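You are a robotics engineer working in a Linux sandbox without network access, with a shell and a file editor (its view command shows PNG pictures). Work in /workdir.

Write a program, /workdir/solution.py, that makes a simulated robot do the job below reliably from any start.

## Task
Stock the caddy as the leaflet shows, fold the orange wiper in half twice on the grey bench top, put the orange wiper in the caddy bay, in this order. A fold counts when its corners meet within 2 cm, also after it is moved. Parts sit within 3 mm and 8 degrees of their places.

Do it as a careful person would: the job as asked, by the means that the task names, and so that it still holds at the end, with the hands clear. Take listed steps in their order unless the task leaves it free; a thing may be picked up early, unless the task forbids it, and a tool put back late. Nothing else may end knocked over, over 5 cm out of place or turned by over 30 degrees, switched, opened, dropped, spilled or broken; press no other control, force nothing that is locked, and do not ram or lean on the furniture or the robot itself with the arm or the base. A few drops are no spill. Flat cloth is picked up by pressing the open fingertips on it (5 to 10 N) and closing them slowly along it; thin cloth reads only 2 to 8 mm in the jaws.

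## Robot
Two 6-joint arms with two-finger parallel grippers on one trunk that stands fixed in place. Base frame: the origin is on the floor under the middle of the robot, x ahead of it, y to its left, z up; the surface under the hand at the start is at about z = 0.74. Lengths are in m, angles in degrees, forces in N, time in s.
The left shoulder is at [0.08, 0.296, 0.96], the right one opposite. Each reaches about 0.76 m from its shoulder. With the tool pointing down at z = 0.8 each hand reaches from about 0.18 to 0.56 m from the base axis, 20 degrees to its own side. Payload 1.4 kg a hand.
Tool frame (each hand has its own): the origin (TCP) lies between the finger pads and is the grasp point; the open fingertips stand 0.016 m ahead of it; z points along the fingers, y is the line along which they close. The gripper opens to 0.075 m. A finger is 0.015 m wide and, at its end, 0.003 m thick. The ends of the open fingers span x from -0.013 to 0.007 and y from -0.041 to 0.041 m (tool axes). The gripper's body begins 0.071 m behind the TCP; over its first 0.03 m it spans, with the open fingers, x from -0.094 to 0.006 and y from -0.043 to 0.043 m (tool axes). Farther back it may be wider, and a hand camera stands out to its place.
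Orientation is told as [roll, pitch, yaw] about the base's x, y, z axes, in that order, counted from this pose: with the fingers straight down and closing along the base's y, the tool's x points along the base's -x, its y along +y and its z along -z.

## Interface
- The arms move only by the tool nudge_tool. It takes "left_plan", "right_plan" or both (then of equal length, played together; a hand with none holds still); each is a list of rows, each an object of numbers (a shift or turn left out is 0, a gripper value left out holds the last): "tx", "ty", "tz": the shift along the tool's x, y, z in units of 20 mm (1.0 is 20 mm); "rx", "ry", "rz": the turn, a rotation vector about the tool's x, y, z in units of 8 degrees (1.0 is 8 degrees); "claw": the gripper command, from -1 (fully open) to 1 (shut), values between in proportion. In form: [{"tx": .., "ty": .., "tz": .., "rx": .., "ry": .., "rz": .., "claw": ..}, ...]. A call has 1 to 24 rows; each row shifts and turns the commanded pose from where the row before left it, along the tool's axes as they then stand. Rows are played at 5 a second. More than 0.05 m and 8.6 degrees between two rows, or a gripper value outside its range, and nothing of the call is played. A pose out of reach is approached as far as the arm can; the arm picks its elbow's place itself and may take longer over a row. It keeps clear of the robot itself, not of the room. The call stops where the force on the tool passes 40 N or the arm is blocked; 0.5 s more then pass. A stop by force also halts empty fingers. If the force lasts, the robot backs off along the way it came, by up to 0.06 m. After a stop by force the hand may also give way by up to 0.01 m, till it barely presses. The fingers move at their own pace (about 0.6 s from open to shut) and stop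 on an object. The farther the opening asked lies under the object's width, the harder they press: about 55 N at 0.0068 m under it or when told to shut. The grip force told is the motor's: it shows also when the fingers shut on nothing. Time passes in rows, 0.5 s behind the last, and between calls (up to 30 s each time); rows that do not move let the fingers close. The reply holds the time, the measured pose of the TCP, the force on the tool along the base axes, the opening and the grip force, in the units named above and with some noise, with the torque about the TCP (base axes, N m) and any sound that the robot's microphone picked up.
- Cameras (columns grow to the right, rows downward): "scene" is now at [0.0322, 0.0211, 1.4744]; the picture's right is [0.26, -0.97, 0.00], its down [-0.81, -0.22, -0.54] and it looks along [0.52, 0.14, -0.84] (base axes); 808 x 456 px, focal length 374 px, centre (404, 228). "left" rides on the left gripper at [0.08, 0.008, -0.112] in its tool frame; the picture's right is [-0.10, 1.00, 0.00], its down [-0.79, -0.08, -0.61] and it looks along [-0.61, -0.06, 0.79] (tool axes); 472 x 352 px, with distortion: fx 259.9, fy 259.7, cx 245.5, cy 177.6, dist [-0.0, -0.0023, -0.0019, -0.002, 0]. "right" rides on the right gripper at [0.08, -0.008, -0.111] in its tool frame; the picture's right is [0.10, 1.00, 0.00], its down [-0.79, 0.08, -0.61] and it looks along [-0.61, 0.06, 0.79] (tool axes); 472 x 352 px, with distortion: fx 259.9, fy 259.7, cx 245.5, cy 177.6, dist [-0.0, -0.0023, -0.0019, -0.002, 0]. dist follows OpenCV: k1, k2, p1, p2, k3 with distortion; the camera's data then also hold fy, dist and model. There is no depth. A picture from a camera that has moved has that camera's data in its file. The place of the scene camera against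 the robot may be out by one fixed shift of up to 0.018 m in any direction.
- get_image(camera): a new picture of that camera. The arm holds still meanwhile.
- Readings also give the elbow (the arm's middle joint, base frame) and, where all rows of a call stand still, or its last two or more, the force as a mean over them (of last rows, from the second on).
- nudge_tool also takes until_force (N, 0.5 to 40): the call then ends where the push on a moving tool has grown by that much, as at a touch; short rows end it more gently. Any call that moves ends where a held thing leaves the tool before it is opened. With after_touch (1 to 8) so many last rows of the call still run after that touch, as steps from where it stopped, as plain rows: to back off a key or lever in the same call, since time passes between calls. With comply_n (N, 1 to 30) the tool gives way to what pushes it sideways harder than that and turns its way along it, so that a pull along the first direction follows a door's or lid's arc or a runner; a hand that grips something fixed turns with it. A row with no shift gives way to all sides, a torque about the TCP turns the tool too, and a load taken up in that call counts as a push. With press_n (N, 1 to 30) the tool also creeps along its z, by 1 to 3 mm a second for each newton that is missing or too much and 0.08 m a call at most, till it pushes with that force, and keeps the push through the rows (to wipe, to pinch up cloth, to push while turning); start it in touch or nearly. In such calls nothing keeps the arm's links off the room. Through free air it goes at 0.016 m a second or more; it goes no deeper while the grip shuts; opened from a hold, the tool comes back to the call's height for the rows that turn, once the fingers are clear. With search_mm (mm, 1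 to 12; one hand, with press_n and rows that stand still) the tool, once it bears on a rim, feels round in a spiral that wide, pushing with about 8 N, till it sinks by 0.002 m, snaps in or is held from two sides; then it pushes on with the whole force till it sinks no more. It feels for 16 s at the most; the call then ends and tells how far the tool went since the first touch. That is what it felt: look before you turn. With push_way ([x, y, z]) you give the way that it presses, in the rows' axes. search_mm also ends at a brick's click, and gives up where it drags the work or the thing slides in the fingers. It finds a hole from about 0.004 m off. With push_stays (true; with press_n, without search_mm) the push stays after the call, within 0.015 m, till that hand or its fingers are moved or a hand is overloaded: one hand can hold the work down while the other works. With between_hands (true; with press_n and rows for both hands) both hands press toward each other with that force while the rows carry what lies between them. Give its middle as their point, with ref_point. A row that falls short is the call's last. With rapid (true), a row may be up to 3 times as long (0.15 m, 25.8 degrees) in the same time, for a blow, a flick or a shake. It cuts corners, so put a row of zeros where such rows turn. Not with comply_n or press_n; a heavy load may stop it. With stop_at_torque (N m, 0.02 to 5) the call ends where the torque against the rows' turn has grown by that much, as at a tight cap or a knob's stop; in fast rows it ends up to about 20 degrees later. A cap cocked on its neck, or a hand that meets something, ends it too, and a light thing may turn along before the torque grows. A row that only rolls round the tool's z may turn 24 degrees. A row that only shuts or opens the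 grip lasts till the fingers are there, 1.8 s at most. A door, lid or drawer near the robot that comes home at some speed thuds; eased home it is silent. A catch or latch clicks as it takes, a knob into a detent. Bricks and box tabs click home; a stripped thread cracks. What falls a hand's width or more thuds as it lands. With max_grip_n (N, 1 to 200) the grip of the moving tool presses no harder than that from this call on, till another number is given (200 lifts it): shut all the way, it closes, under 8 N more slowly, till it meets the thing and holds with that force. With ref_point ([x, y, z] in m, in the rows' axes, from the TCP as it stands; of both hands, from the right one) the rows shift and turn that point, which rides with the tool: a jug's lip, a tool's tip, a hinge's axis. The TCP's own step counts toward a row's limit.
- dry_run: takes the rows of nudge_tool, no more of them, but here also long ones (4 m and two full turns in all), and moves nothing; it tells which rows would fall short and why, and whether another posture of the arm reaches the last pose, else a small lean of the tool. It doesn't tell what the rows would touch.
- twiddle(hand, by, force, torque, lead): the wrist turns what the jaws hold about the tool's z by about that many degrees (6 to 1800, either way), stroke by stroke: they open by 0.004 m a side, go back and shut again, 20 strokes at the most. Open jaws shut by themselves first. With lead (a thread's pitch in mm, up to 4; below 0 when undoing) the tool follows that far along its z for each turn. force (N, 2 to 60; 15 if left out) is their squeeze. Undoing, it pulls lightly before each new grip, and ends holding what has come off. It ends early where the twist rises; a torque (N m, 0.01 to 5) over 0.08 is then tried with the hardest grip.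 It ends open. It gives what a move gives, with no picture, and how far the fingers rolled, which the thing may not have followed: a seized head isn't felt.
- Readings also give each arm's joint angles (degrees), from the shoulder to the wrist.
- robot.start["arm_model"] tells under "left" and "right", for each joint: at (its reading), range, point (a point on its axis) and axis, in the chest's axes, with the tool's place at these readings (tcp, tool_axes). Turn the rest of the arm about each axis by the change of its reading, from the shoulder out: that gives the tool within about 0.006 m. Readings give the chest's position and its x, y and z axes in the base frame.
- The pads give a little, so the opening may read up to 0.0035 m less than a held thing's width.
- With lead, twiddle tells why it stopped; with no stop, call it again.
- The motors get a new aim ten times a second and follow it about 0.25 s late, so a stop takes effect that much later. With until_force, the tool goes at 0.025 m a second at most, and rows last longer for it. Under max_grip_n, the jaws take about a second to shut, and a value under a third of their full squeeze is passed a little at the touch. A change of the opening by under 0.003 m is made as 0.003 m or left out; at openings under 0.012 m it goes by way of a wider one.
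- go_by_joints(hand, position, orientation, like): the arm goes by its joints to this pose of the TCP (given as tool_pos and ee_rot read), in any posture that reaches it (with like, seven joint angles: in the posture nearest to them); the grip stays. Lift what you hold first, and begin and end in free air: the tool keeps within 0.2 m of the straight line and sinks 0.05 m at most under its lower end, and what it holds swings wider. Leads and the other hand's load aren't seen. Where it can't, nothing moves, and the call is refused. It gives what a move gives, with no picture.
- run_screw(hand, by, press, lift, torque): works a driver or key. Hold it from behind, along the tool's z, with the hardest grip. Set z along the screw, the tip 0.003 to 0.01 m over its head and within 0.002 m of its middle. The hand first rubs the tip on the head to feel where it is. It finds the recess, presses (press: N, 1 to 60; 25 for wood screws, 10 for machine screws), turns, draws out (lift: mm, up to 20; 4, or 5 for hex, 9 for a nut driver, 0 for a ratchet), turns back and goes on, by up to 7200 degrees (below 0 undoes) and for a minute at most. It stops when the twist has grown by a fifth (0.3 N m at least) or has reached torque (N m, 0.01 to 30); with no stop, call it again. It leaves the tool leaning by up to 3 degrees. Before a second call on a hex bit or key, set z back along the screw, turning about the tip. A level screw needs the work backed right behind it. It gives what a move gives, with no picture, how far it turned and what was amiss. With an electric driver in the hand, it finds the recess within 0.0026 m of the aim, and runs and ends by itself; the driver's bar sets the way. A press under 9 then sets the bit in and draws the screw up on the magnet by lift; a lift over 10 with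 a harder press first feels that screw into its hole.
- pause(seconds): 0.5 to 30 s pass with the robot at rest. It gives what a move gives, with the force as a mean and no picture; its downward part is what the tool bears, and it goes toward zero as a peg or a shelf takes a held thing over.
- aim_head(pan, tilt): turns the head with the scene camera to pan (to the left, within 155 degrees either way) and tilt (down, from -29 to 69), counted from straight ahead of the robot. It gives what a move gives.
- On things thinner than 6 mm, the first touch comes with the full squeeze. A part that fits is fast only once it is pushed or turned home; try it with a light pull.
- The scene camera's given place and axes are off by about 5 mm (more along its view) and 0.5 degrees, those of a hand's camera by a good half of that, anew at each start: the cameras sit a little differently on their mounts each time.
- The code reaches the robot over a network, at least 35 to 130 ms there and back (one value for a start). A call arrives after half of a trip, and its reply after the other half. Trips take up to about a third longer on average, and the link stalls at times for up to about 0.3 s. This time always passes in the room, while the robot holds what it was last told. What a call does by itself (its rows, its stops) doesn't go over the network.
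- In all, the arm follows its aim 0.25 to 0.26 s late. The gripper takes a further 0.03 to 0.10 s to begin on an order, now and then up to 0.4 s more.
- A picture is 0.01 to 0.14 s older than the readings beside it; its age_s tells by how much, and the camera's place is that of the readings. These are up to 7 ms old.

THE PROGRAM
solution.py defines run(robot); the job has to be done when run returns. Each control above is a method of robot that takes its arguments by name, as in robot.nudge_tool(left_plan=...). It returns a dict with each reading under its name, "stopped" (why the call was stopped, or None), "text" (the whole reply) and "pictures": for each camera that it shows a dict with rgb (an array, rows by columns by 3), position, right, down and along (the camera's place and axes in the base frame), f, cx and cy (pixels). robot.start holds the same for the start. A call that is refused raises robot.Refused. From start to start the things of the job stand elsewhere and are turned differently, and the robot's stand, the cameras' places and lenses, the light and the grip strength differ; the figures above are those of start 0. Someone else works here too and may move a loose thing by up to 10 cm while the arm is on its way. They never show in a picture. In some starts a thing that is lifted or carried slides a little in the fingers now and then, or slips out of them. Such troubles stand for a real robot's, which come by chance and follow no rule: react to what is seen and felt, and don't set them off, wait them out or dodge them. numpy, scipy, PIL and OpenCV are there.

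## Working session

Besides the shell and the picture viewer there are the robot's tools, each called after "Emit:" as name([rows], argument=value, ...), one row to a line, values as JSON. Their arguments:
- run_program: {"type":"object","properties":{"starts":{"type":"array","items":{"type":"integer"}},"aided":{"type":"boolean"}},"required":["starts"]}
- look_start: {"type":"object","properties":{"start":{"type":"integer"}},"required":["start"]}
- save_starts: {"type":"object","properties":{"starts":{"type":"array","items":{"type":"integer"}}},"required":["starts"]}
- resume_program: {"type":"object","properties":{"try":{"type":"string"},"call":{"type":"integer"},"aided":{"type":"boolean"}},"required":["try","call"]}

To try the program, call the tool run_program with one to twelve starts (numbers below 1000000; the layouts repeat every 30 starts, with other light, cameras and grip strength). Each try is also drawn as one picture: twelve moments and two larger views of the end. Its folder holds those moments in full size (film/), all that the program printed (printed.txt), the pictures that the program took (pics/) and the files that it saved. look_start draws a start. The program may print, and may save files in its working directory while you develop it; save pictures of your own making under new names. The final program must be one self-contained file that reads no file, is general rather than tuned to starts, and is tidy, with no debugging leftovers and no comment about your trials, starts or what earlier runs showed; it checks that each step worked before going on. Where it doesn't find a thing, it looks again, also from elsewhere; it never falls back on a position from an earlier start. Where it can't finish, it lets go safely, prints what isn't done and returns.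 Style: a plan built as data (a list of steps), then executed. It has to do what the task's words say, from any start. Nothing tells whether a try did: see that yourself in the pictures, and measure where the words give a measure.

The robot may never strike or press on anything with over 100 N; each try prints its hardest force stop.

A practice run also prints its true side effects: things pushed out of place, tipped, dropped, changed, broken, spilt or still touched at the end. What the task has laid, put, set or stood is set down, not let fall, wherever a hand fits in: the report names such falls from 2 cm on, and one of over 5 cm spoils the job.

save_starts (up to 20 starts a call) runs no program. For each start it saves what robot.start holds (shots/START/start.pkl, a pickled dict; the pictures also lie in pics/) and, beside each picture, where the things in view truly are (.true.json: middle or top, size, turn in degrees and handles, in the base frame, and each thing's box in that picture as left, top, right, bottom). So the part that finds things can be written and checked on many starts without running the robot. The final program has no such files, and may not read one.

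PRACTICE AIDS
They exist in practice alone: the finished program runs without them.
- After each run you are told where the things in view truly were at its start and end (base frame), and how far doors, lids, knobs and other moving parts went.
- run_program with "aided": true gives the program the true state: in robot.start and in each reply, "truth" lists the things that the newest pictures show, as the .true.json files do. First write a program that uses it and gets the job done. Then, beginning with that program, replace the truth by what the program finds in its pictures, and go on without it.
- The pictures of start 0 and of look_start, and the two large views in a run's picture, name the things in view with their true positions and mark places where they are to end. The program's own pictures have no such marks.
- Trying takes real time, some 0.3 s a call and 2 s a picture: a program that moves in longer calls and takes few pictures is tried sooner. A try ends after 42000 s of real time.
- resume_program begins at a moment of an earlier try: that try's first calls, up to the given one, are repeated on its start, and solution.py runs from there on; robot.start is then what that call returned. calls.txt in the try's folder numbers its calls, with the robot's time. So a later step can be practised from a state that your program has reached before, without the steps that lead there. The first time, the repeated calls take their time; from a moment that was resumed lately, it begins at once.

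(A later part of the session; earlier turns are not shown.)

```bash
cd /workdir/dev; python3 - <<'E'
p='src/45_survey.py'; s=open(p).read()
a=s.index('def inspect_parts'); b=s.index('def survey_room')
s=s[:a]+'''def look_at(rig, room, targets, eyes):
    """A picture from close by of the first target and of as many others as may be, from a new place; or None."""
    start = rig.arms[PART_HAND].pose
    pose = max(viewpoints(room, PART_HAND, targets[0]), default=None, key=lambda pose: in_sight(pose, targets).sum() - gap(start, pose)[1] / 40
               - 5 * sum(np.linalg.norm(carry(pose, CAMERA_PLACE) - eye) < 0.07 for eye in eyes))
    if pose is not None:
        travel(rig, room, {PART_HAND: pose}, height=BENCH_Z + 0.16, rest=1)
        eyes.append(carry(pose, CAMERA_PLACE))
        return rig.look(PART_HAND)


def missing_kinds(room):
    return [kind for kind in KINDS if kind not in room.parts and not (room.held and room.held.kind == kind)]


def inspect_parts(rig, room):
    """Make sure of the parts from close by and search the bench for the missing ones, which have to show twice."""
    unseen = Chart((room.front + 0.05, -0.1), (room.caddy[0, 3] + 0.2, room.wall - 0.12), 0.1).points(BENCH_Z).reshape(-1, 3)
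    eyes, failed = [], []
    while len(eyes) < 16:
        unsure = sorted((part for part in room.parts.values() if not part.sure), key=lambda part: part.foot[0])
        targets = np.array([part.middle for part in unsure]) if unsure else unseen[np.argsort(-unseen[:, 1])]
        if not (unsure or missing_kinds(room) and len(unseen)):
            return
        view = look_at(rig, room, targets, eyes)
        for part in unsure if view else ():
            if np.linalg.norm(part.foot - view.eye) < CLOSE_BY and (seen := sight_part(view, room, part, 0.016)):
                room.parts[part.kind] = seen
        if not unsure:
            unseen = targets[1:][~in_sight(view.tool, targets[1:])] if view else targets[1:]
        elif not room.parts[unsure[0].kind].sure:
            if unsure[0].kind in failed or not view:
                del room.parts[unsure[0].kind]
            failed.append(unsure[0].kind)
        if view and missing_kinds(room):
            found = find_parts(view, room, missing_kinds(room)).values()
            room.parts |= {part.kind: replace(part, sure=False) for each in found if (part := sight_part(view, room, each, 0.003))}


'''+s[b:]
s=s.replace("find_parts(view, room, [kind for kind in KINDS if kind not in room.parts and not (room.held and room.held.kind == kind)])","find_parts(view, room, missing_kinds(room))")
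s=s.replace('''    part, score = best_match(PaintMaps(view), part, shifts, axes, hidden, part.kind.length / 3)
''','''    part, score = best_match(paints_of(view), part, shifts, axes, hidden, part.kind.length / 3)
''').replace("maps, (places, allowed) = PaintMaps(view),","maps, (places, allowed) = paints_of(view),")
open(p,'w').write(s)
p='src/35_parts.py'; s=open(p).read()
s=s.replace('''def across_view(''','''paints_of = lru_cache(1)(PaintMaps)


def across_view(''')
open(p,'w').write(s)
p='src/00_head.py'; s=open(p).read()
s=s.replace("cached_property, partial","cached_property, lru_cache, partial")
open(p,'w').write(s)
p='src/50_stocking.py'; s=open(p).read()
s+='''def sight_held(view, held):
    """How the held part lies in the tool's frame, by the hand's picture; it may have slid or turned in the jaws."""
    hidden, maps, part = cover(view), paints_of(view), held.moved(view.tool)
    across, pivot = view.tool[:3, 1], (PAD_POINTS[0] - held.foot) @ held.axis
    shifts = Chart((-0.02, -0.008), (0.012, 0.008), 0.002).points(0).reshape(-1, 3) @ [part.axis, np.cross(across, part.axis), across]
    axes = Rotation.from_rotvec(np.outer(np.arange(-32, 33, 4), across), degrees=True).apply(part.axis)
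    slid, score = best_match(maps, part, shifts, axes, hidden, pivot)
    fits = []
    for start in (part, slid):
        fitted, share = fit_part(view, start, hidden, lambda each: np.r_[
            (each.middle - view.tool[:3, 3]) @ across / 0.001, each.axis @ across / 0.015, (each.middle - start.middle) / 0.003, (each.axis - start.axis) / 0.04])
        fits.append((share + 2 * match_part(maps, part.kind, fitted.foot[None], fitted.axis, hidden)[0] + 0.05 * (start is part), share, fitted))
    _, share, fitted = max(fits, key=lambda fit: fit[0])
    dbg_part('held', view, None, fitted, score, fits[0][0], fits[1][0], share, 1e3 * fitted.apart(part))  #dbg
    if score < GOOD_MATCH:
        raise Trouble(f"the {held.kind.name} is not seen in the hand")
    return fitted.moved(np.linalg.inv(view.tool)) if share > GOOD_OUTLINE else held


def sight_seat(view, room, search=0):
    """The held part's socket by the rings that the hand's picture shows; the room follows a caddy that has moved."""
    held = room.held.moved(view.tool)
    sighting = sight_deck(view, room.caddy, search, cover(view, [held, *room.parts.values()]))
    dbg('deck', view.n, sighting and (sighting.marks, np.round(1e3 * (carry(sighting.caddy, held.kind.socket) - carry(room.caddy, held.kind.socket)), 1)))  #dbg
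    if sighting is None:
        if search:
            raise Trouble("the caddy is not where it was")
        return held.kind.seat(room.caddy)
    seat = held.kind.seat(sighting.caddy)
    if seat.apart(held.kind.seat(room.caddy)) > 0.005:
        room.shift_caddy(caddy_pose(*sighting.caddy[:2, 3], heading_of(sighting.caddy[:3, 0])))
    return seat


def go(rig, *poses, **options):
    """Take the parts' hand through poses."""
    stopped = rig.move({PART_HAND: poses}, **options)
    if stopped:
        raise Trouble(f"a move was cut short ({stopped})")


def set_jaws(rig, opening, **options):
    rig.shift({PART_HAND: np.zeros(3)}, jaws={PART_HAND: opening}, rest=2, **options)


def pick_up(rig, room, part, way):
    """Come down on a part, sighted on the way, take it and lift it clear."""
    arm, kind, width = rig.arms[PART_HAND], part.kind, width_held(way.held)
    travel(rig, room, {PART_HAND: way.clear_of(part)}, BENCH_Z + 0.14, jaws={PART_HAND: width + TAKING_GAP}, rest=1)
    for rises in ((way.height, OVER), (0,)):
        seen = sight_part(rig.look(PART_HAND), room, part)
        if seen is None and rises[0]:
            raise Trouble(f"the {kind.name} is not where it was")
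        part = room.parts[kind] = seen or part
        go(rig, *(way.pose(part, rise) for rise in rises), step=0.025 if rises[0] else 0.012)
    rig.settle({PART_HAND: way.pose(part)}, within=0.0025, tries=1)
    held = part.moved(np.linalg.inv(arm.pose))
    set_jaws(rig, SHUT, max_grip_n=PART_GRIP)
    dbg('grip', kind.name, round(width, 4), arm.opening, np.round(1e3 * (held.foot - way.held.foot), 1))  #dbg
    if not -0.0045 < arm.opening - width < 0.003:
        set_jaws(rig, width + TAKING_GAP)
        raise Trouble(f"the fingers missed the {kind.name}")
    room.held = Part(kind, held.foot * [1, 0, 1], unit(held.axis * [1, 0, 1]))
    del room.parts[kind]
    go(rig, way.pose(part, OVER), way.pose(part, way.height), way.clear_of(part), step=0.03)


def way_with_held(room, place):
    way = ways_to(room, place, [room.held], LEAVING_GAP if place.seated else TAKING_GAP)[0]
    if way.across is None:
        raise Trouble(f"the {place.kind.name} cannot be put down as it is held")
    return way


def put_down(rig, room, place):
    """Lower the held part to a place, sighting it and its socket on the way; let go and see that it is there."""
    arm, kind = rig.arms[PART_HAND], place.kind
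    travel(rig, room, {PART_HAND: way_with_held(room, place).clear_of(place)}, BENCH_Z + 0.15, rest=1)
    view = rig.look(PART_HAND)
    room.held = sight_held(view, room.held)
    place = sight_seat(view, room, search=30) if place.seated else place
    way = way_with_held(room, place)
    go(rig, way.pose(place, way.height), way.pose(place, OVER), step=0.025)
    for attempt in range(3):
        view = rig.look(PART_HAND)
        way.held = room.held = sight_held(view, room.held)
        place = sight_seat(view, room) if place.seated else place
        if place.seated:
            rig.settle({PART_HAND: way.pose(place, OVER - 0.007)}, within=0.0012, tries=2)
        dbg('over', np.round(1e3 * (room.held.moved(arm.pose).foot - place.foot), 1))  #dbg
        go(rig, way.pose(place, -0.002), step=0.007)
        dbg('down', np.round(1e3 * (room.held.moved(arm.pose).foot - place.foot), 1), arm.force)  #dbg
        if room.held.moved(arm.pose).foot[2] < place.foot[2] + 0.006:
            break
        go(rig, way.pose(place, OVER), step=0.012)
    else:
        raise Trouble(f"the {kind.name} does not go down to its place")
    set_jaws(rig, width_held(room.held) + (LEAVING_GAP if place.seated else TAKING_GAP))
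    room.held, room.parts[kind] = None, place
    go(rig, *(way.pose(place, rise) for rise in (0.01, 0.02, OVER, way.height)), way.clear_of(place), step=0.03, rest=1)
    seen = sight_part(rig.look(PART_HAND), room, place, 0.004 if place.seated else 0.012)
    if seen is None or place.seated and (seen.apart(place) > 0.007 or seen.tilt > 7):
        del room.parts[kind]
        raise Trouble(f"the {kind.name} is not where it was put")
    room.parts[kind] = replace(place, sure=True) if place.seated else seen


def stock(kind, rig, room):
    """Bring a part into its socket, by way of other places where one grip does not do."""
    for _ in range(4):
        if kind not in room.parts and not room.held:
            raise Trouble(f"the {kind.name} is not found")
        way, place, cost = plan_leg(room, kind)
        if np.isinf(cost):
            raise Trouble(f"the hand finds no way with the {kind.name}")
        if not room.held:
            pick_up(rig, room, room.parts[kind], way)
        put_down(rig, room, place)
        if place.seated:
            return


def is_seated(kind, room):
    return kind in room.parts and room.parts[kind].seated


def regain_parts(rig, room):
    """After trouble: rise straight up and find everything anew."""
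    arm = rig.arms[PART_HAND]
    room.held = room.held if arm.opening > 0.008 else None
    if arm.point[2] < BENCH_Z + 0.12:
        rig.move({PART_HAND: [shifted(arm.pose, 0.04 * UP), shifted(arm.pose, backing(arm.pose[:3, :3]))]}, step=0.02)
    survey_room(rig, room)
    inspect_parts(rig, room)


'''
open(p,'w').write(s)
p='src/40_room.py'; s=open(p).read()
s=s.replace('''    def floor(self, points):''','''    def shift_caddy(self, caddy):
        self.caddy = caddy
        self.parts |= {kind: replace(part, foot=kind.seat(caddy).foot) for kind, part in self.parts.items() if part.seated}

    def floor(self, points):''')
s=s.replace('''    turns = Rotation.from_rotvec(TWEAKS, degrees=True).as_matrix()
''','''    balls = [balls_at(hand, wish, opening) for wish in wishes[1:]]
    if (all(in_reach(hand, wish[:3, 3], wish[:3, :3], spare=0.012, room=6) for wish in wishes[1:])
            and min(map(room.clearance, balls)) > 0.02 + berth and min(map(balls_apart, balls, others[1:])) > 0.035 + 2 * berth):
        return wishes[1:]
    turns = Rotation.from_rotvec(TWEAKS, degrees=True).as_matrix()
''')
open(p,'w').write(s)
p='src/45_survey.py'; s=open(p).read()
s=s.replace('''        room.caddy = seen.caddy
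    room.parts = {kind: replace(kind.seat(room.caddy), sure=True) for kind, part in room.parts.items() if part.seated}
''','''        room.shift_caddy(seen.caddy)
    room.parts = {kind: part for kind, part in room.parts.items() if part.seated}
''')
open(p,'w').write(s)
p='src/30_deck.py'; s=open(p).read()
s=s.replace("    if marks < 30:\n","    if marks < max(30, 0.35 * view.inside(view.project(points, camera), 6).sum()):\n")
open(p,'w').write(s)
p='dbg.py'; s=open(p).read()
s=s.replace("    if M is None: M=room.caddy@np.linalg.inv(caddy_pose(*c['centre'][:2],c['yaw']+90))\n","    if M is None: M=_D.M=_D.caddy@np.linalg.inv(caddy_pose(*c['centre'][:2],c['yaw']+90))\n")
s=s.replace("caddy=calibrate(rig,dev_room(seen))","caddy=calibrate(rig,find_room(view))")
open(p,'w').write(s)
E
cat > mix.py <<'E'
def parts_loop(rig,room,until,kinds=KINDS,fresh=True):
    if fresh: survey_room(rig,room); inspect_parts(rig,room)
    dbg('SURVEY',[k.name for k in KINDS if k not in room.parts or not room.parts[k].sure])
    for k in kinds:
        for attempt in range(4):
            if is_seated(k,room) or _D.time>until: break
            try:
                stock(k,rig,room); dbg('STOCKED',k.name,is_seated(k,room))
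            except Trouble as e:
                dbg('TROUBLE',k.name,e)
                try: regain_parts(rig,room)
                except Trouble as e: dbg('TROUBLE again',e)
    dbg('PARTS',sum(is_seated(k,room) for k in KINDS))
def layout_of(robot):
    return _CAL.get(start_sig(robot),{}).get('start')
def run(robot):
    global END_GAP
    n=layout_of(robot); rig,caddy=dev_setup(robot); parts,until=ARGS
    if n in parts or n is None:
        room=find_room(rig.look('scene')); room.caddy=caddy; parts_loop(rig,room,until)
    else:
        END_GAP=0.02 if n in (25,22,0,1) else 0.04
        cloth_loop(rig,dev_room(caddy),0,until)
E
sed -i 's/^TRAILING = .*/TRAILING = [(0.215, 0.165), (0.19, 0.128), (0.15, 0.112), (0.11, 0.095), (0.07, 0.068), (0.03, 0.035), (0, 0.012)]/; s/^TAUT, SHORT, GATHER_DEPTH = 0.002/TAUT, SHORT, GATHER_DEPTH = 0.003/; s|middle = Hem({hand: (near.corners\[hand\] + far.corners\[hand\]) / 2 for hand in SIDE})|middle = Hem({hand: (near.corners[hand] + far.corners[hand]) / 2 - 0.004 * near.inward for hand in SIDE})|; s/rise=0.002 \* plies - 0.0008, weight=4.5/rise=0.0024 * plies - 0.001, weight=4.5/' src/66_folding.py
python3 build.py; cat > q9.py <<'E'
from mock import *
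from rooms import *
import time
quiet(('direct','detour'))
lib.sight_part=lambda v,r,p,w=0:replace(p,sure=True); lib.sight_held=lambda v,h:h; lib.sight_seat=lambda v,r,search=0:r.held.kind.seat(r.caddy)
for n in (6,25,24):
    t=truth(n); room=room_of(n); room.parts={k:Part(k,at_height(t[k.name]['centre'],BENCH_Z)) for k in KINDS if k.name in t}
    rig=MockRig(); t0=time.time()
    def sj(rig,o,**k): rig.arms['left'].opening=o or W0
    lib.set_jaws=sj; pu=getattr(lib,'_pu',lib.pick_up); lib._pu=pu
    def pk(rig,room,part,way):
        global W0; W0=width_held(way.held); pu(rig,room,part,way)
    lib.pick_up=pk; quiet(())
    class V: eye=property(lambda s:carry(rig.arms['left'].pose,CAMERA_PLACE))
    rig.look=lambda c:V()
    inspect_parts(rig,room); print('inspect rows',len(rig.log),round(time.time()-t0,1))
    for k in list(room.parts):
        try: stock(k,rig,room)
        except Trouble as e: print(k.name,e); room.held=None
    print(n,len(rig.log),'rows',round(time.time()-t0,1),'s cpu')
E
python3 q9.py
```

```text
inspect rows 30 0.5
track left 9 2031.3
track left 9 2004.2
track left 9 2010.1
6 700 rows 13.6 s cpu
inspect rows 28 0.3
track left 9 2025.3
25 658 rows 13.1 s cpu
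inspect rows 22 0.3
track left 9 2008.2
24 648 rows 8.6 s cpu
```

```bash
cd /workdir/dev; ./B.sh mix.py '(range(30),300)'
```

```text
(no output)
```

Emit:
run_program(starts=[25,10,22,5,6,15,0,1,2,3,4,7], aided=true)

```text
start 25: the program ran to its end; ended at 331 s after 191 calls; force stops 0; side effects: care spirit is still touched; picture: runs/136_start25/film.png
truly, at the start (base frame, m): oil bottle middle [0.507, 0.265, 0.784], turned -85.0 degrees; spirit bottle middle [0.41, 0.229, 0.778], turned -69.0 degrees; grease pot middle [0.462, 0.385, 0.764], turned 4.0 degrees; polish bottle middle [0.58, 0.252, 0.774], turned -128.0 degrees; swab tube middle [0.555, 0.142, 0.78], turned 46.0 degrees; brass brush middle [0.453, 0.217, 0.781], turned -90.0 degrees; go gauge middle [0.301, 0.254, 0.773], turned -85.0 degrees; loupe middle [0.197, 0.29, 0.761], turned 62.0 degrees; no-go gauge middle [0.254, 0.328, 0.773], turned -67.0 degrees; bristle brush middle [0.225, 0.215, 0.781], turned -93.0 degrees; orange wiper middle [0.373, -0.197, 0.763], its own corners [[0.375, -0.222, 0.741], [0.304, -0.263, 0.741], [0.411, -0.177, 0.748], [0.425, -0.092, 0.741]], 23% lying open; grey bench top top [0.498, -0.16, 0.74], turned -90.0 degrees; caddy bay top [0.298, 0.055, 0.744], turned -90.0 degrees; care caddy middle [0.348, 0.055, 0.752], turned -90.0 degrees; leaflet middle [0.707, -0.02, 0.873], turned -88.0 degrees
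truly, at the end (base frame, m): oil bottle middle [0.471, 0.128, 0.788], turned -103.0 degrees; spirit bottle middle [0.339, 0.329, 0.907], turned -134.0 degrees; grease pot middle [0.462, 0.385, 0.764], turned 4.0 degrees; polish bottle middle [0.58, 0.252, 0.774], turned -128.0 degrees; swab tube middle [0.555, 0.142, 0.78], turned 46.0 degrees; brass brush middle [0.453, 0.217, 0.781], turned -90.0 degrees; go gauge middle [0.301, 0.254, 0.773], turned -85.0 degrees; loupe middle [0.197, 0.29, 0.761], turned 62.0 degrees; no-go gauge middle [0.254, 0.328, 0.773], turned -67.0 degrees; bristle brush middle [0.225, 0.215, 0.781], turned -93.0 degrees; orange wiper middle [0.373, -0.197, 0.763], its own corners [[0.375, -0.222, 0.741], [0.304, -0.263, 0.741], [0.411, -0.177, 0.748], [0.425, -0.092, 0.741]], 23% lying open; grey bench top top [0.498, -0.16, 0.74], turned -90.0 degrees; caddy bay top [0.298, 0.055, 0.744], turned -90.0 degrees; care caddy middle [0.348, 0.055, 0.752], turned -90.0 degrees

start 10: the program ran to its end; ended at 319 s after 192 calls; force stops 1, the hardest at 42 N; side effects: care spirit is still touched; picture: runs/136_start10/film.png
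truly, at the start (base frame, m): oil bottle middle [0.657, 0.218, 0.784], turned -141.0 degrees; spirit bottle middle [0.432, 0.379, 0.778], turned 60.0 degrees; grease pot middle [0.621, 0.282, 0.764], turned 175.0 degrees; polish bottle middle [0.462, 0.266, 0.774], turned -141.0 degrees; brass brush middle [0.516, 0.292, 0.781], turned -58.0 degrees; go gauge middle [0.35, 0.187, 0.773], turned -100.0 degrees; loupe middle [0.541, 0.198, 0.761], turned 136.0 degrees; no-go gauge middle [0.447, 0.313, 0.773], turned -69.0 degrees; bristle brush middle [0.448, 0.192, 0.781], turned -62.0 degrees; orange wiper middle [0.545, -0.233, 0.762], its own corners [[0.55, -0.249, 0.741], [0.5, -0.331, 0.749], [0.569, -0.22, 0.741], [0.552, -0.126, 0.741]], 21% lying open; grey bench top top [0.648, -0.16, 0.74], turned -90.0 degrees; caddy bay top [0.448, 0.055, 0.744], turned -90.0 degrees; care caddy middle [0.498, 0.055, 0.752], turned -90.0 degrees
truly, at the end (base frame, m): oil bottle middle [0.62, 0.129, 0.788], turned -147.0 degrees; spirit bottle middle [0.68, 0.287, 0.895], turned 91.0 degrees; grease pot middle [0.621, 0.282, 0.764], turned 175.0 degrees; polish bottle middle [0.462, 0.266, 0.774], turned -141.0 degrees; swab tube middle [0.716, 0.376, 0.78], turned 49.0 degrees; brass brush middle [0.516, 0.292, 0.781], turned -58.0 degrees; go gauge middle [0.35, 0.187, 0.773], turned -100.0 degrees; loupe middle [0.541, 0.198, 0.761], turned 136.0 degrees; no-go gauge middle [0.447, 0.313, 0.773], turned -69.0 degrees; bristle brush middle [0.448, 0.192, 0.781], turned -62.0 degrees; orange wiper middle [0.545, -0.233, 0.762], its own corners [[0.55, -0.249, 0.741], [0.5, -0.331, 0.749], [0.569, -0.22, 0.741], [0.552, -0.126, 0.741]], 21% lying open; grey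 bench top top [0.648, -0.16, 0.74], turned -90.0 degrees; caddy bay top [0.448, 0.055, 0.744], turned -90.0 degrees; leaflet middle [0.847, 0.124, 0.873], turned -88.0 degrees; care caddy middle [0.498, 0.055, 0.752], turned -90.0 degrees

start 22: the program ran to its end; ended at 319 s after 209 calls; force stops 0; side effects: care oil is still touched; picture: runs/136_start22/film.png
truly, at the start (base frame, m): oil bottle middle [0.51, 0.236, 0.784], turned -8.0 degrees; spirit bottle middle [0.483, 0.383, 0.778], turned -88.0 degrees; grease pot middle [0.6, 0.145, 0.764], turned -93.0 degrees; polish bottle middle [0.619, 0.246, 0.774], turned 14.0 degrees; swab tube middle [0.284, 0.372, 0.78], turned 147.0 degrees; brass brush middle [0.437, 0.232, 0.781], turned -111.0 degrees; go gauge middle [0.317, 0.189, 0.773], turned -103.0 degrees; loupe middle [0.303, 0.226, 0.761], turned 92.0 degrees; no-go gauge middle [0.312, 0.273, 0.773], turned -71.0 degrees; bristle brush middle [0.441, 0.19, 0.781], turned -72.0 degrees; orange wiper middle [0.458, -0.279, 0.765], its own corners [[0.468, -0.284, 0.741], [0.403, -0.355, 0.741], [0.501, -0.26, 0.76], [0.473, -0.17, 0.741]], 19% lying open; grey bench top top [0.548, -0.16, 0.74], turned -90.0 degrees; caddy bay top [0.348, 0.055, 0.744], turned -90.0 degrees; care caddy middle [0.398, 0.055, 0.752], turned -90.0 degrees
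truly, at the end (base frame, m): oil bottle middle [0.373, 0.03, 0.9], turned 57.0 degrees; spirit bottle middle [0.483, 0.383, 0.778], turned -88.0 degrees; grease pot middle [0.6, 0.145, 0.764], turned -93.0 degrees; polish bottle middle [0.619, 0.246, 0.774], turned 14.0 degrees; swab tube middle [0.284, 0.372, 0.78], turned 147.0 degrees; brass brush middle [0.437, 0.232, 0.781], turned -111.0 degrees; go gauge middle [0.317, 0.189, 0.773], turned -103.0 degrees; loupe middle [0.303, 0.226, 0.761], turned 92.0 degrees; no-go gauge middle [0.312, 0.273, 0.773], turned -71.0 degrees; bristle brush middle [0.441, 0.19, 0.781], turned -72.0 degrees; orange wiper middle [0.458, -0.279, 0.765], its own corners [[0.468, -0.284, 0.741], [0.403, -0.355, 0.741], [0.501, -0.26, 0.76], [0.473, -0.17, 0.741]], 19% lying open; grey bench top top [0.548, -0.16, 0.74], turned -90.0 degrees; caddy bay top [0.348, 0.055, 0.744], turned -90.0 degrees; care caddy middle [0.398, 0.055, 0.752], turned -90.0 degrees; leaflet middle [0.761, 0.057, 0.873], turned -91.0 degrees

start 5: the program ran to its end; ended at 309 s after 195 calls; force stops 0; side effects: none; picture: runs/136_start5/film.png
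truly, at the start (base frame, m): oil bottle middle [0.484, 0.358, 0.784], turned 125.0 degrees; spirit bottle middle [0.522, 0.534, 0.778], turned -100.0 degrees; grease pot middle [0.558, 0.401, 0.764], turned -142.0 degrees; polish bottle middle [0.389, 0.493, 0.774], turned 100.0 degrees; swab tube middle [0.729, 0.411, 0.78], turned -170.0 degrees; brass brush middle [0.505, 0.45, 0.781], turned -93.0 degrees; go gauge middle [0.408, 0.442, 0.773], turned -98.0 degrees; loupe middle [0.614, 0.388, 0.761], turned 88.0 degrees; no-go gauge middle [0.298, 0.451, 0.773], turned -85.0 degrees; bristle brush middle [0.367, 0.337, 0.781], turned -95.0 degrees; orange wiper middle [0.541, -0.046, 0.763], its own corners [[0.544, -0.053, 0.743], [0.485, -0.125, 0.741], [0.559, -0.022, 0.741], [0.564, 0.069, 0.741]], 24% lying open; caddy bay top [0.398, 0.205, 0.744], turned -90.0 degrees; care caddy middle [0.448, 0.205, 0.752], turned -90.0 degrees
truly, at the end (base frame, m): oil bottle middle [0.42, 0.184, 0.788], turned 102.0 degrees; spirit bottle middle [0.569, 0.243, 0.782], turned 178.0 degrees; grease pot middle [0.558, 0.401, 0.764], turned -142.0 degrees; polish bottle middle [0.389, 0.493, 0.774], turned 100.0 degrees; swab tube middle [0.729, 0.411, 0.78], turned -170.0 degrees; brass brush middle [0.505, 0.45, 0.781], turned -93.0 degrees; go gauge middle [0.408, 0.442, 0.773], turned -98.0 degrees; loupe middle [0.614, 0.388, 0.761], turned 88.0 degrees; no-go gauge middle [0.298, 0.451, 0.773], turned -85.0 degrees; bristle brush middle [0.367, 0.337, 0.781], turned -95.0 degrees; orange wiper middle [0.541, -0.046, 0.763], its own corners [[0.544, -0.053, 0.743], [0.485, -0.125, 0.741], [0.559, -0.022, 0.741], [0.564, 0.069, 0.741]], 24% lying open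; grey bench top top [0.598, -0.01, 0.74], turned -90.0 degrees; caddy bay top [0.398, 0.205, 0.744], turned -90.0 degrees; care caddy middle [0.448, 0.205, 0.752], turned -90.0 degrees; leaflet middle [0.744, 0.136, 0.873], turned -83.0 degrees

start 6: the program ran to its end; ended at 334 s after 192 calls; force stops 0; side effects: care spirit is still touched; picture: runs/136_start6/film.png
truly, at the start (base frame, m): oil bottle middle [0.556, 0.306, 0.784], turned 54.0 degrees; spirit bottle middle [0.795, 0.426, 0.778], turned -130.0 degrees; grease pot middle [0.399, 0.462, 0.764], turned -112.0 degrees; polish bottle middle [0.328, 0.315, 0.774], turned -159.0 degrees; swab tube middle [0.443, 0.383, 0.78], turned 158.0 degrees; brass brush middle [0.502, 0.376, 0.781], turned -59.0 degrees; go gauge middle [0.495, 0.333, 0.773], turned -95.0 degrees; loupe middle [0.649, 0.418, 0.761], turned 76.0 degrees; no-go gauge middle [0.351, 0.364, 0.773], turned -58.0 degrees; bristle brush middle [0.405, 0.322, 0.781], turned -78.0 degrees; orange wiper middle [0.6, -0.101, 0.763], its own corners [[0.59, -0.102, 0.742], [0.541, -0.19, 0.746], [0.63, -0.075, 0.759], [0.63, 0.018, 0.744]], 25% lying open; caddy bay top [0.448, 0.155, 0.744], turned -90.0 degrees; care caddy middle [0.498, 0.155, 0.752], turned -90.0 degrees
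truly, at the end (base frame, m): oil bottle middle [0.62, 0.229, 0.788], turned 42.0 degrees; spirit bottle middle [0.325, 0.341, 0.905], turned -121.0 degrees; grease pot middle [0.399, 0.462, 0.764], turned -112.0 degrees; polish bottle middle [0.328, 0.315, 0.774], turned -159.0 degrees; swab tube middle [0.443, 0.383, 0.78], turned 158.0 degrees; brass brush middle [0.502, 0.376, 0.781], turned -59.0 degrees; go gauge middle [0.495, 0.333, 0.773], turned -95.0 degrees; loupe middle [0.649, 0.418, 0.761], turned 76.0 degrees; no-go gauge middle [0.351, 0.364, 0.773], turned -58.0 degrees; bristle brush middle [0.405, 0.322, 0.781], turned -78.0 degrees; orange wiper middle [0.6, -0.101, 0.763], its own corners [[0.59, -0.102, 0.742], [0.541, -0.19, 0.746], [0.63, -0.075, 0.759], [0.63, 0.018, 0.744]], 25% lying open; caddy bay top [0.448, 0.155, 0.744], turned -90.0 degrees; care caddy middle [0.498, 0.155, 0.752], turned -90.0 degrees

start 15: the program ran to its end; ended at 350 s after 198 calls; force stops 0; side effects: care spirit is still touched; picture: runs/136_start15/film.png
truly, at the start (base frame, m): oil bottle middle [0.523, 0.217, 0.784], turned 109.0 degrees; spirit bottle middle [0.594, 0.31, 0.778], turned -38.0 degrees; grease pot middle [0.623, 0.209, 0.764], turned -127.0 degrees; polish bottle middle [0.395, 0.28, 0.774], turned 78.0 degrees; swab tube middle [0.46, 0.299, 0.78], turned -11.0 degrees; brass brush middle [0.523, 0.279, 0.781], turned -75.0 degrees; go gauge middle [0.341, 0.217, 0.773], turned -99.0 degrees; loupe middle [0.345, 0.321, 0.761], turned -153.0 degrees; no-go gauge middle [0.343, 0.267, 0.773], turned -120.0 degrees; bristle brush middle [0.425, 0.228, 0.781], turned -87.0 degrees; orange wiper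 middle [0.539, -0.325, 0.765], its own corners [[0.526, -0.315, 0.741], [0.492, -0.413, 0.741], [0.579, -0.31, 0.741], [0.567, -0.213, 0.748]], 19% lying open; grey bench top top [0.598, -0.16, 0.74], turned -90.0 degrees; caddy bay top [0.398, 0.055, 0.744], turned -90.0 degrees; care caddy middle [0.448, 0.055, 0.752], turned -90.0 degrees
truly, at the end (base frame, m): oil bottle middle [0.569, 0.129, 0.788], turned 96.0 degrees; spirit bottle middle [0.482, 0.191, 0.912], turned -167.0 degrees; grease pot middle [0.623, 0.209, 0.764], turned -127.0 degrees; polish bottle middle [0.395, 0.28, 0.774], turned 78.0 degrees; swab tube middle [0.46, 0.299, 0.78], turned -11.0 degrees; brass brush middle [0.523, 0.279, 0.781], turned -75.0 degrees; go gauge middle [0.322, 0.251, 0.748], turned -151.0 degrees; loupe middle [0.345, 0.321, 0.761], turned -153.0 degrees; no-go gauge middle [0.343, 0.267, 0.773], turned -120.0 degrees; bristle brush middle [0.425, 0.228, 0.781], turned -87.0 degrees; orange wiper middle [0.539, -0.325, 0.765], its own corners [[0.526, -0.315, 0.741], [0.492, -0.413, 0.741], [0.579, -0.31, 0.741], [0.567, -0.213, 0.748]], 19% lying open; grey bench top top [0.598, -0.16, 0.74], turned -90.0 degrees; caddy bay top [0.398, 0.055, 0.744], turned -90.0 degrees; care caddy middle [0.448, 0.055, 0.752], turned -90.0 degrees; leaflet middle [0.791, -0.063, 0.873], turned -92.0 degrees

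start 0: the program ran to its end; ended at 308 s after 185 calls; force stops 0; side effects: none; picture: runs/136_start0/film.png
truly, at the start (base frame, m): spirit bottle middle [0.304, 0.44, 0.778], turned 89.0 degrees; grease pot middle [0.709, 0.355, 0.764], turned -65.0 degrees; polish bottle middle [0.298, 0.344, 0.774], turned 88.0 degrees; swab tube middle [0.407, 0.429, 0.78], turned 78.0 degrees; brass brush middle [0.587, 0.288, 0.781], turned -69.0 degrees; go gauge middle [0.465, 0.403, 0.773], turned -94.0 degrees; loupe middle [0.537, 0.34, 0.761], turned -34.0 degrees; no-go gauge middle [0.393, 0.343, 0.773], turned -64.0 degrees; bristle brush middle [0.352, 0.333, 0.781], turned -68.0 degrees; orange wiper middle [0.424, -0.151, 0.764], its own corners [[0.425, -0.152, 0.741], [0.429, -0.251, 0.747], [0.478, -0.137, 0.753], [0.371, -0.069, 0.741]], 18% lying open; grey bench top top [0.598, -0.06, 0.74], turned -90.0 degrees; caddy bay top [0.398, 0.155, 0.744], turned -90.0 degrees; care caddy middle [0.448, 0.155, 0.752], turned -90.0 degrees
truly, at the end (base frame, m): oil bottle middle [0.569, 0.23, 0.788], turned -166.0 degrees; spirit bottle middle [0.317, 0.454, 0.778], turned 77.0 degrees; grease pot middle [0.709, 0.355, 0.764], turned -65.0 degrees; polish bottle middle [0.298, 0.344, 0.774], turned 88.0 degrees; swab tube middle [0.407, 0.429, 0.78], turned 78.0 degrees; brass brush middle [0.587, 0.288, 0.781], turned -69.0 degrees; go gauge middle [0.465, 0.403, 0.773], turned -94.0 degrees; loupe middle [0.537, 0.34, 0.761], turned -34.0 degrees; no-go gauge middle [0.393, 0.343, 0.773], turned -64.0 degrees; bristle brush middle [0.352, 0.333, 0.781], turned -68.0 degrees; orange wiper middle [0.424, -0.151, 0.764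], its own corners [[0.425, -0.152, 0.741], [0.429, -0.251, 0.747], [0.478, -0.137, 0.753], [0.371, -0.069, 0.741]], 18% lying open; grey bench top top [0.598, -0.06, 0.74], turned -90.0 degrees; caddy bay top [0.398, 0.155, 0.744], turned -90.0 degrees; care caddy middle [0.448, 0.155, 0.752], turned -90.0 degrees; leaflet middle [0.758, 0.01, 0.873], turned -88.0 degrees

start 1: the program ran to its end; ended at 375 s after 213 calls; force stops 0; side effects: care spirit is still touched; picture: runs/136_start1/film.png
truly, at the start (base frame, m): oil bottle middle [0.482, 0.333, 0.784], turned 59.0 degrees; grease pot middle [0.513, 0.272, 0.764], turned -103.0 degrees; polish bottle middle [0.621, 0.205, 0.774], turned 28.0 degrees; swab tube middle [0.294, 0.373, 0.78], turned 173.0 degrees; brass brush middle [0.423, 0.301, 0.781], turned -76.0 degrees; go gauge middle [0.285, 0.298, 0.773], turned -120.0 degrees; loupe middle [0.555, 0.34, 0.761], turned -21.0 degrees; no-go gauge middle [0.323, 0.33, 0.773], turned -71.0 degrees; bristle brush middle [0.371, 0.283, 0.781], turned -89.0 degrees; orange wiper middle [0.482, -0.222, 0.766], its own corners [[0.471, -0.211, 0.741], [0.436, -0.305, 0.741], [0.522, -0.212, 0.741], [0.487, -0.108, 0.741]], 19% lying open; grey bench top top [0.548, -0.11, 0.74], turned -90.0 degrees; caddy bay top [0.348, 0.105, 0.744], turned -90.0 degrees; care caddy middle [0.398, 0.105, 0.752], turned -90.0 degrees
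truly, at the end (base frame, m): oil bottle middle [0.497, 0.179, 0.782], turned 72.0 degrees; spirit bottle middle [0.459, 0.009, 0.903], turned 179.0 degrees; grease pot middle [0.513, 0.272, 0.764], turned -103.0 degrees; polish bottle middle [0.621, 0.205, 0.774], turned 28.0 degrees; go gauge middle [0.285, 0.298, 0.773], turned -120.0 degrees; bristle brush middle [0.371, 0.283, 0.781], turned -89.0 degrees; orange wiper middle [0.482, -0.222, 0.766], its own corners [[0.471, -0.211, 0.741], [0.436, -0.305, 0.741], [0.522, -0.212, 0.741], [0.487, -0.108, 0.741]], 19% lying open; grey bench top top [0.548, -0.11, 0.74], turned -90.0 degrees; caddy bay top [0.348, 0.105, 0.744], turned -90.0 degrees; care caddy middle [0.398, 0.105, 0.752], turned -90.0 degrees; leaflet middle [0.767, 0.106, 0.873], turned -90.0 degrees

start 2: the program ran to its end; ended at 321 s after 197 calls; force stops 0; side effects: care grease is still touched; picture: runs/136_start2/film.png
truly, at the start (base frame, m): oil bottle middle [0.673, 0.097, 0.784], turned -25.0 degrees; spirit bottle middle [0.434, 0.396, 0.778], turned 99.0 degrees; grease pot middle [0.646, 0.214, 0.764], turned 51.0 degrees; polish bottle middle [0.497, 0.35, 0.774], turned -48.0 degrees; swab tube middle [0.575, 0.346, 0.78], turned -146.0 degrees; brass brush middle [0.493, 0.302, 0.781], turned -73.0 degrees; go gauge middle [0.363, 0.246, 0.773], turned -62.0 degrees; loupe middle [0.504, 0.241, 0.761], turned 89.0 degrees; no-go gauge middle [0.283, 0.22, 0.773], turned -106.0 degrees; bristle brush middle [0.436, 0.254, 0.781], turned -82.0 degrees; orange wiper middle [0.546, -0.233, 0.764], its own corners [[0.55, -0.258, 0.741], [0.528, -0.312, 0.744], [0.571, -0.208, 0.751], [0.534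, -0.111, 0.741]], 25% lying open; grey bench top top [0.598, -0.16, 0.74], turned -90.0 degrees; caddy bay top [0.398, 0.055, 0.744], turned -90.0 degrees; care caddy middle [0.448, 0.055, 0.752], turned -90.0 degrees
truly, at the end (base frame, m): oil bottle middle [0.571, 0.129, 0.788], turned -29.0 degrees; spirit bottle middle [0.546, 0.092, 0.776], turned 89.0 degrees; grease pot middle [0.538, -0.043, 0.883], turned 38.0 degrees; go gauge middle [0.363, 0.246, 0.773], turned -62.0 degrees; loupe middle [0.504, 0.241, 0.761], turned 89.0 degrees; no-go gauge middle [0.283, 0.22, 0.773], turned -106.0 degrees; bristle brush middle [0.436, 0.254, 0.781], turned -82.0 degrees; orange wiper middle [0.546, -0.233, 0.764], its own corners [[0.55, -0.258, 0.741], [0.528, -0.312, 0.744], [0.571, -0.208, 0.751], [0.534, -0.111, 0.741]], 25% lying open; grey bench top top [0.598, -0.16, 0.74], turned -90.0 degrees; caddy bay top [0.398, 0.055, 0.744], turned -90.0 degrees; care caddy middle [0.448, 0.055, 0.752], turned -90.0 degrees; leaflet middle [0.824, -0.031, 0.873], turned -88.0 degrees

start 3: the program ran to its end; ended at 336 s after 204 calls; force stops 0; side effects: care grease is still touched; picture: runs/136_start3/film.png
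truly, at the start (base frame, m): oil bottle middle [0.387, 0.395, 0.784], turned -43.0 degrees; spirit bottle middle [0.698, 0.391, 0.778], turned 142.0 degrees; grease pot middle [0.318, 0.297, 0.764], turned -92.0 degrees; polish bottle middle [0.565, 0.319, 0.774], turned 123.0 degrees; swab tube middle [0.467, 0.314, 0.78], turned 97.0 degrees; brass brush middle [0.62, 0.351, 0.781], turned -60.0 degrees; go gauge middle [0.36, 0.285, 0.773], turned -116.0 degrees; loupe middle [0.678, 0.327, 0.761], turned 93.0 degrees; no-go gauge middle [0.41, 0.291, 0.773], turned -69.0 degrees; bristle brush middle [0.571, 0.239, 0.781], turned -63.0 degrees; orange wiper middle [0.599, -0.229, 0.763], its own corners [[0.594, -0.241, 0.742], [0.592, -0.314, 0.741], [0.639, -0.219, 0.741], [0.57, -0.114, 0.741]], 22% lying open; grey bench top top [0.648, -0.11, 0.74], turned -90.0 degrees; caddy bay top [0.448, 0.105, 0.744], turned -90.0 degrees; care caddy middle [0.498, 0.105, 0.752], turned -90.0 degrees
truly, at the end (base frame, m): oil bottle middle [0.62, 0.179, 0.788], turned -74.0 degrees; spirit bottle middle [0.548, 0.283, 0.754], turned 16.0 degrees; grease pot middle [0.573, 0.345, 0.938], turned 158.0 degrees; polish bottle middle [0.565, 0.319, 0.774], turned 123.0 degrees; swab tube middle [0.467, 0.314, 0.78], turned 97.0 degrees; brass brush middle [0.62, 0.351, 0.781], turned -60.0 degrees; go gauge middle [0.36, 0.285, 0.773], turned -116.0 degrees; loupe middle [0.678, 0.327, 0.761], turned 93.0 degrees; no-go gauge middle [0.41, 0.291, 0.773], turned -69.0 degrees; bristle brush middle [0.571, 0.239, 0.781], turned -63.0 degrees; orange wiper middle [0.599, -0.229, 0.763], its own corners [[0.594, -0.241, 0.742], [0.592, -0.314, 0.741], [0.639, -0.219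, 0.741], [0.57, -0.114, 0.741]], 22% lying open; grey bench top top [0.648, -0.11, 0.74], turned -90.0 degrees; caddy bay top [0.448, 0.105, 0.744], turned -90.0 degrees; care caddy middle [0.498, 0.105, 0.752], turned -90.0 degrees; leaflet middle [0.809, 0.056, 0.873], turned -97.0 degrees

start 4: the program ran to its end; ended at 349 s after 205 calls; force stops 0; side effects: care spirit is still touched; picture: runs/136_start4/film.png
truly, at the start (base frame, m): oil bottle middle [0.644, 0.328, 0.784], turned 156.0 degrees; spirit bottle middle [0.38, 0.391, 0.778], turned 57.0 degrees; grease pot middle [0.551, 0.257, 0.764], turned 90.0 degrees; polish bottle middle [0.31, 0.408, 0.774], turned 50.0 degrees; swab tube middle [0.603, 0.235, 0.78], turned -153.0 degrees; brass brush middle [0.478, 0.303, 0.781], turned -66.0 degrees; go gauge middle [0.411, 0.321, 0.773], turned -60.0 degrees; loupe middle [0.293, 0.254, 0.761], turned 95.0 degrees; no-go gauge middle [0.303, 0.348, 0.773], turned -78.0 degrees; bristle brush middle [0.462, 0.245, 0.781], turned -114.0 degrees; orange wiper middle [0.481, -0.258, 0.769], its own corners [[0.482, -0.264, 0.741], [0.432, -0.335, 0.745], [0.512, -0.3, 0.741], [0.541, -0.16, 0.742]], 18% lying open; grey bench top top [0.598, -0.11, 0.74], turned -90.0 degrees; caddy bay top [0.398, 0.105, 0.744], turned -90.0 degrees; care caddy middle [0.448, 0.105, 0.752], turned -90.0 degrees
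truly, at the end (base frame, m): spirit bottle middle [0.404, 0.168, 0.866], turned 32.0 degrees; grease pot middle [0.551, 0.257, 0.764], turned 90.0 degrees; polish bottle middle [0.31, 0.408, 0.774], turned 50.0 degrees; swab tube middle [0.603, 0.235, 0.78], turned -153.0 degrees; brass brush middle [0.478, 0.303, 0.781], turned -66.0 degrees; go gauge middle [0.411, 0.321, 0.773], turned -60.0 degrees; loupe middle [0.293, 0.254, 0.761], turned 95.0 degrees; no-go gauge middle [0.303, 0.348, 0.773], turned -78.0 degrees; bristle brush middle [0.462, 0.245, 0.781], turned -114.0 degrees; orange wiper middle [0.481, -0.258, 0.769], its own corners [[0.482, -0.264, 0.741], [0.432, -0.335, 0.745], [0.512, -0.3, 0.741], [0.541, -0.16, 0.742]], 18% lying open; grey bench top top [0.598, -0.11, 0.74], turned -90.0 degrees; caddy bay top [0.398, 0.105, 0.744], turned -90.0 degrees; care caddy middle [0.448, 0.105, 0.752], turned -90.0 degrees; leaflet middle [0.79, 0.092, 0.873], turned -93.0 degrees

start 7: the program ran to its end; ended at 306 s after 119 calls; force stops 0; side effects: care oil is still touched; picture: runs/136_start7/film.png
truly, at the start (base frame, m): oil bottle middle [0.527, 0.409, 0.784], turned -39.0 degrees; spirit bottle middle [0.327, 0.471, 0.778], turned 145.0 degrees; grease pot middle [0.615, 0.465, 0.764], turned 28.0 degrees; polish bottle middle [0.488, 0.348, 0.774], turned -71.0 degrees; swab tube middle [0.668, 0.354, 0.78], turned -70.0 degrees; brass brush middle [0.418, 0.415, 0.781], turned -82.0 degrees; go gauge middle [0.352, 0.348, 0.773], turned -96.0 degrees; loupe middle [0.531, 0.511, 0.761], turned 18.0 degrees; no-go gauge middle [0.378, 0.454, 0.773], turned -55.0 degrees; bristle brush middle [0.398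, 0.359, 0.781], turned -86.0 degrees; orange wiper middle [0.448, -0.138, 0.76], its own corners [[0.449, -0.149, 0.741], [0.394, -0.229, 0.745], [0.455, -0.099, 0.774], [0.455, -0.026, 0.741]], 23% lying open; grey bench top top [0.598, -0.01, 0.74], turned -90.0 degrees; caddy bay top [0.398, 0.205, 0.744], turned -90.0 degrees; care caddy middle [0.448, 0.205, 0.752], turned -90.0 degrees
truly, at the end (base frame, m): oil bottle middle [0.624, 0.327, 0.917], turned 22.0 degrees; spirit bottle middle [0.327, 0.471, 0.778], turned 145.0 degrees; grease pot middle [0.615, 0.465, 0.764], turned 28.0 degrees; polish bottle middle [0.488, 0.348, 0.774], turned -71.0 degrees; swab tube middle [0.668, 0.354, 0.78], turned -70.0 degrees; brass brush middle [0.418, 0.415, 0.781], turned -82.0 degrees; go gauge middle [0.352, 0.348, 0.773], turned -96.0 degrees; loupe middle [0.531, 0.511, 0.761], turned 18.0 degrees; no-go gauge middle [0.378, 0.454, 0.773], turned -55.0 degrees; bristle brush middle [0.398, 0.359, 0.781], turned -86.0 degrees; orange wiper middle [0.448, -0.138, 0.76], its own corners [[0.449, -0.149, 0.741], [0.394, -0.229, 0.745], [0.455, -0.099, 0.774], [0.455, -0.026, 0.741]], 23% lying open; grey bench top top [0.598, -0.01, 0.74], turned -90.0 degrees; caddy bay top [0.398, 0.205, 0.744], turned -90.0 degrees; care caddy middle [0.448, 0.205, 0.752], turned -90.0 degrees; leaflet middle [0.767, 0.093, 0.873], turned -76.0 degrees
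```

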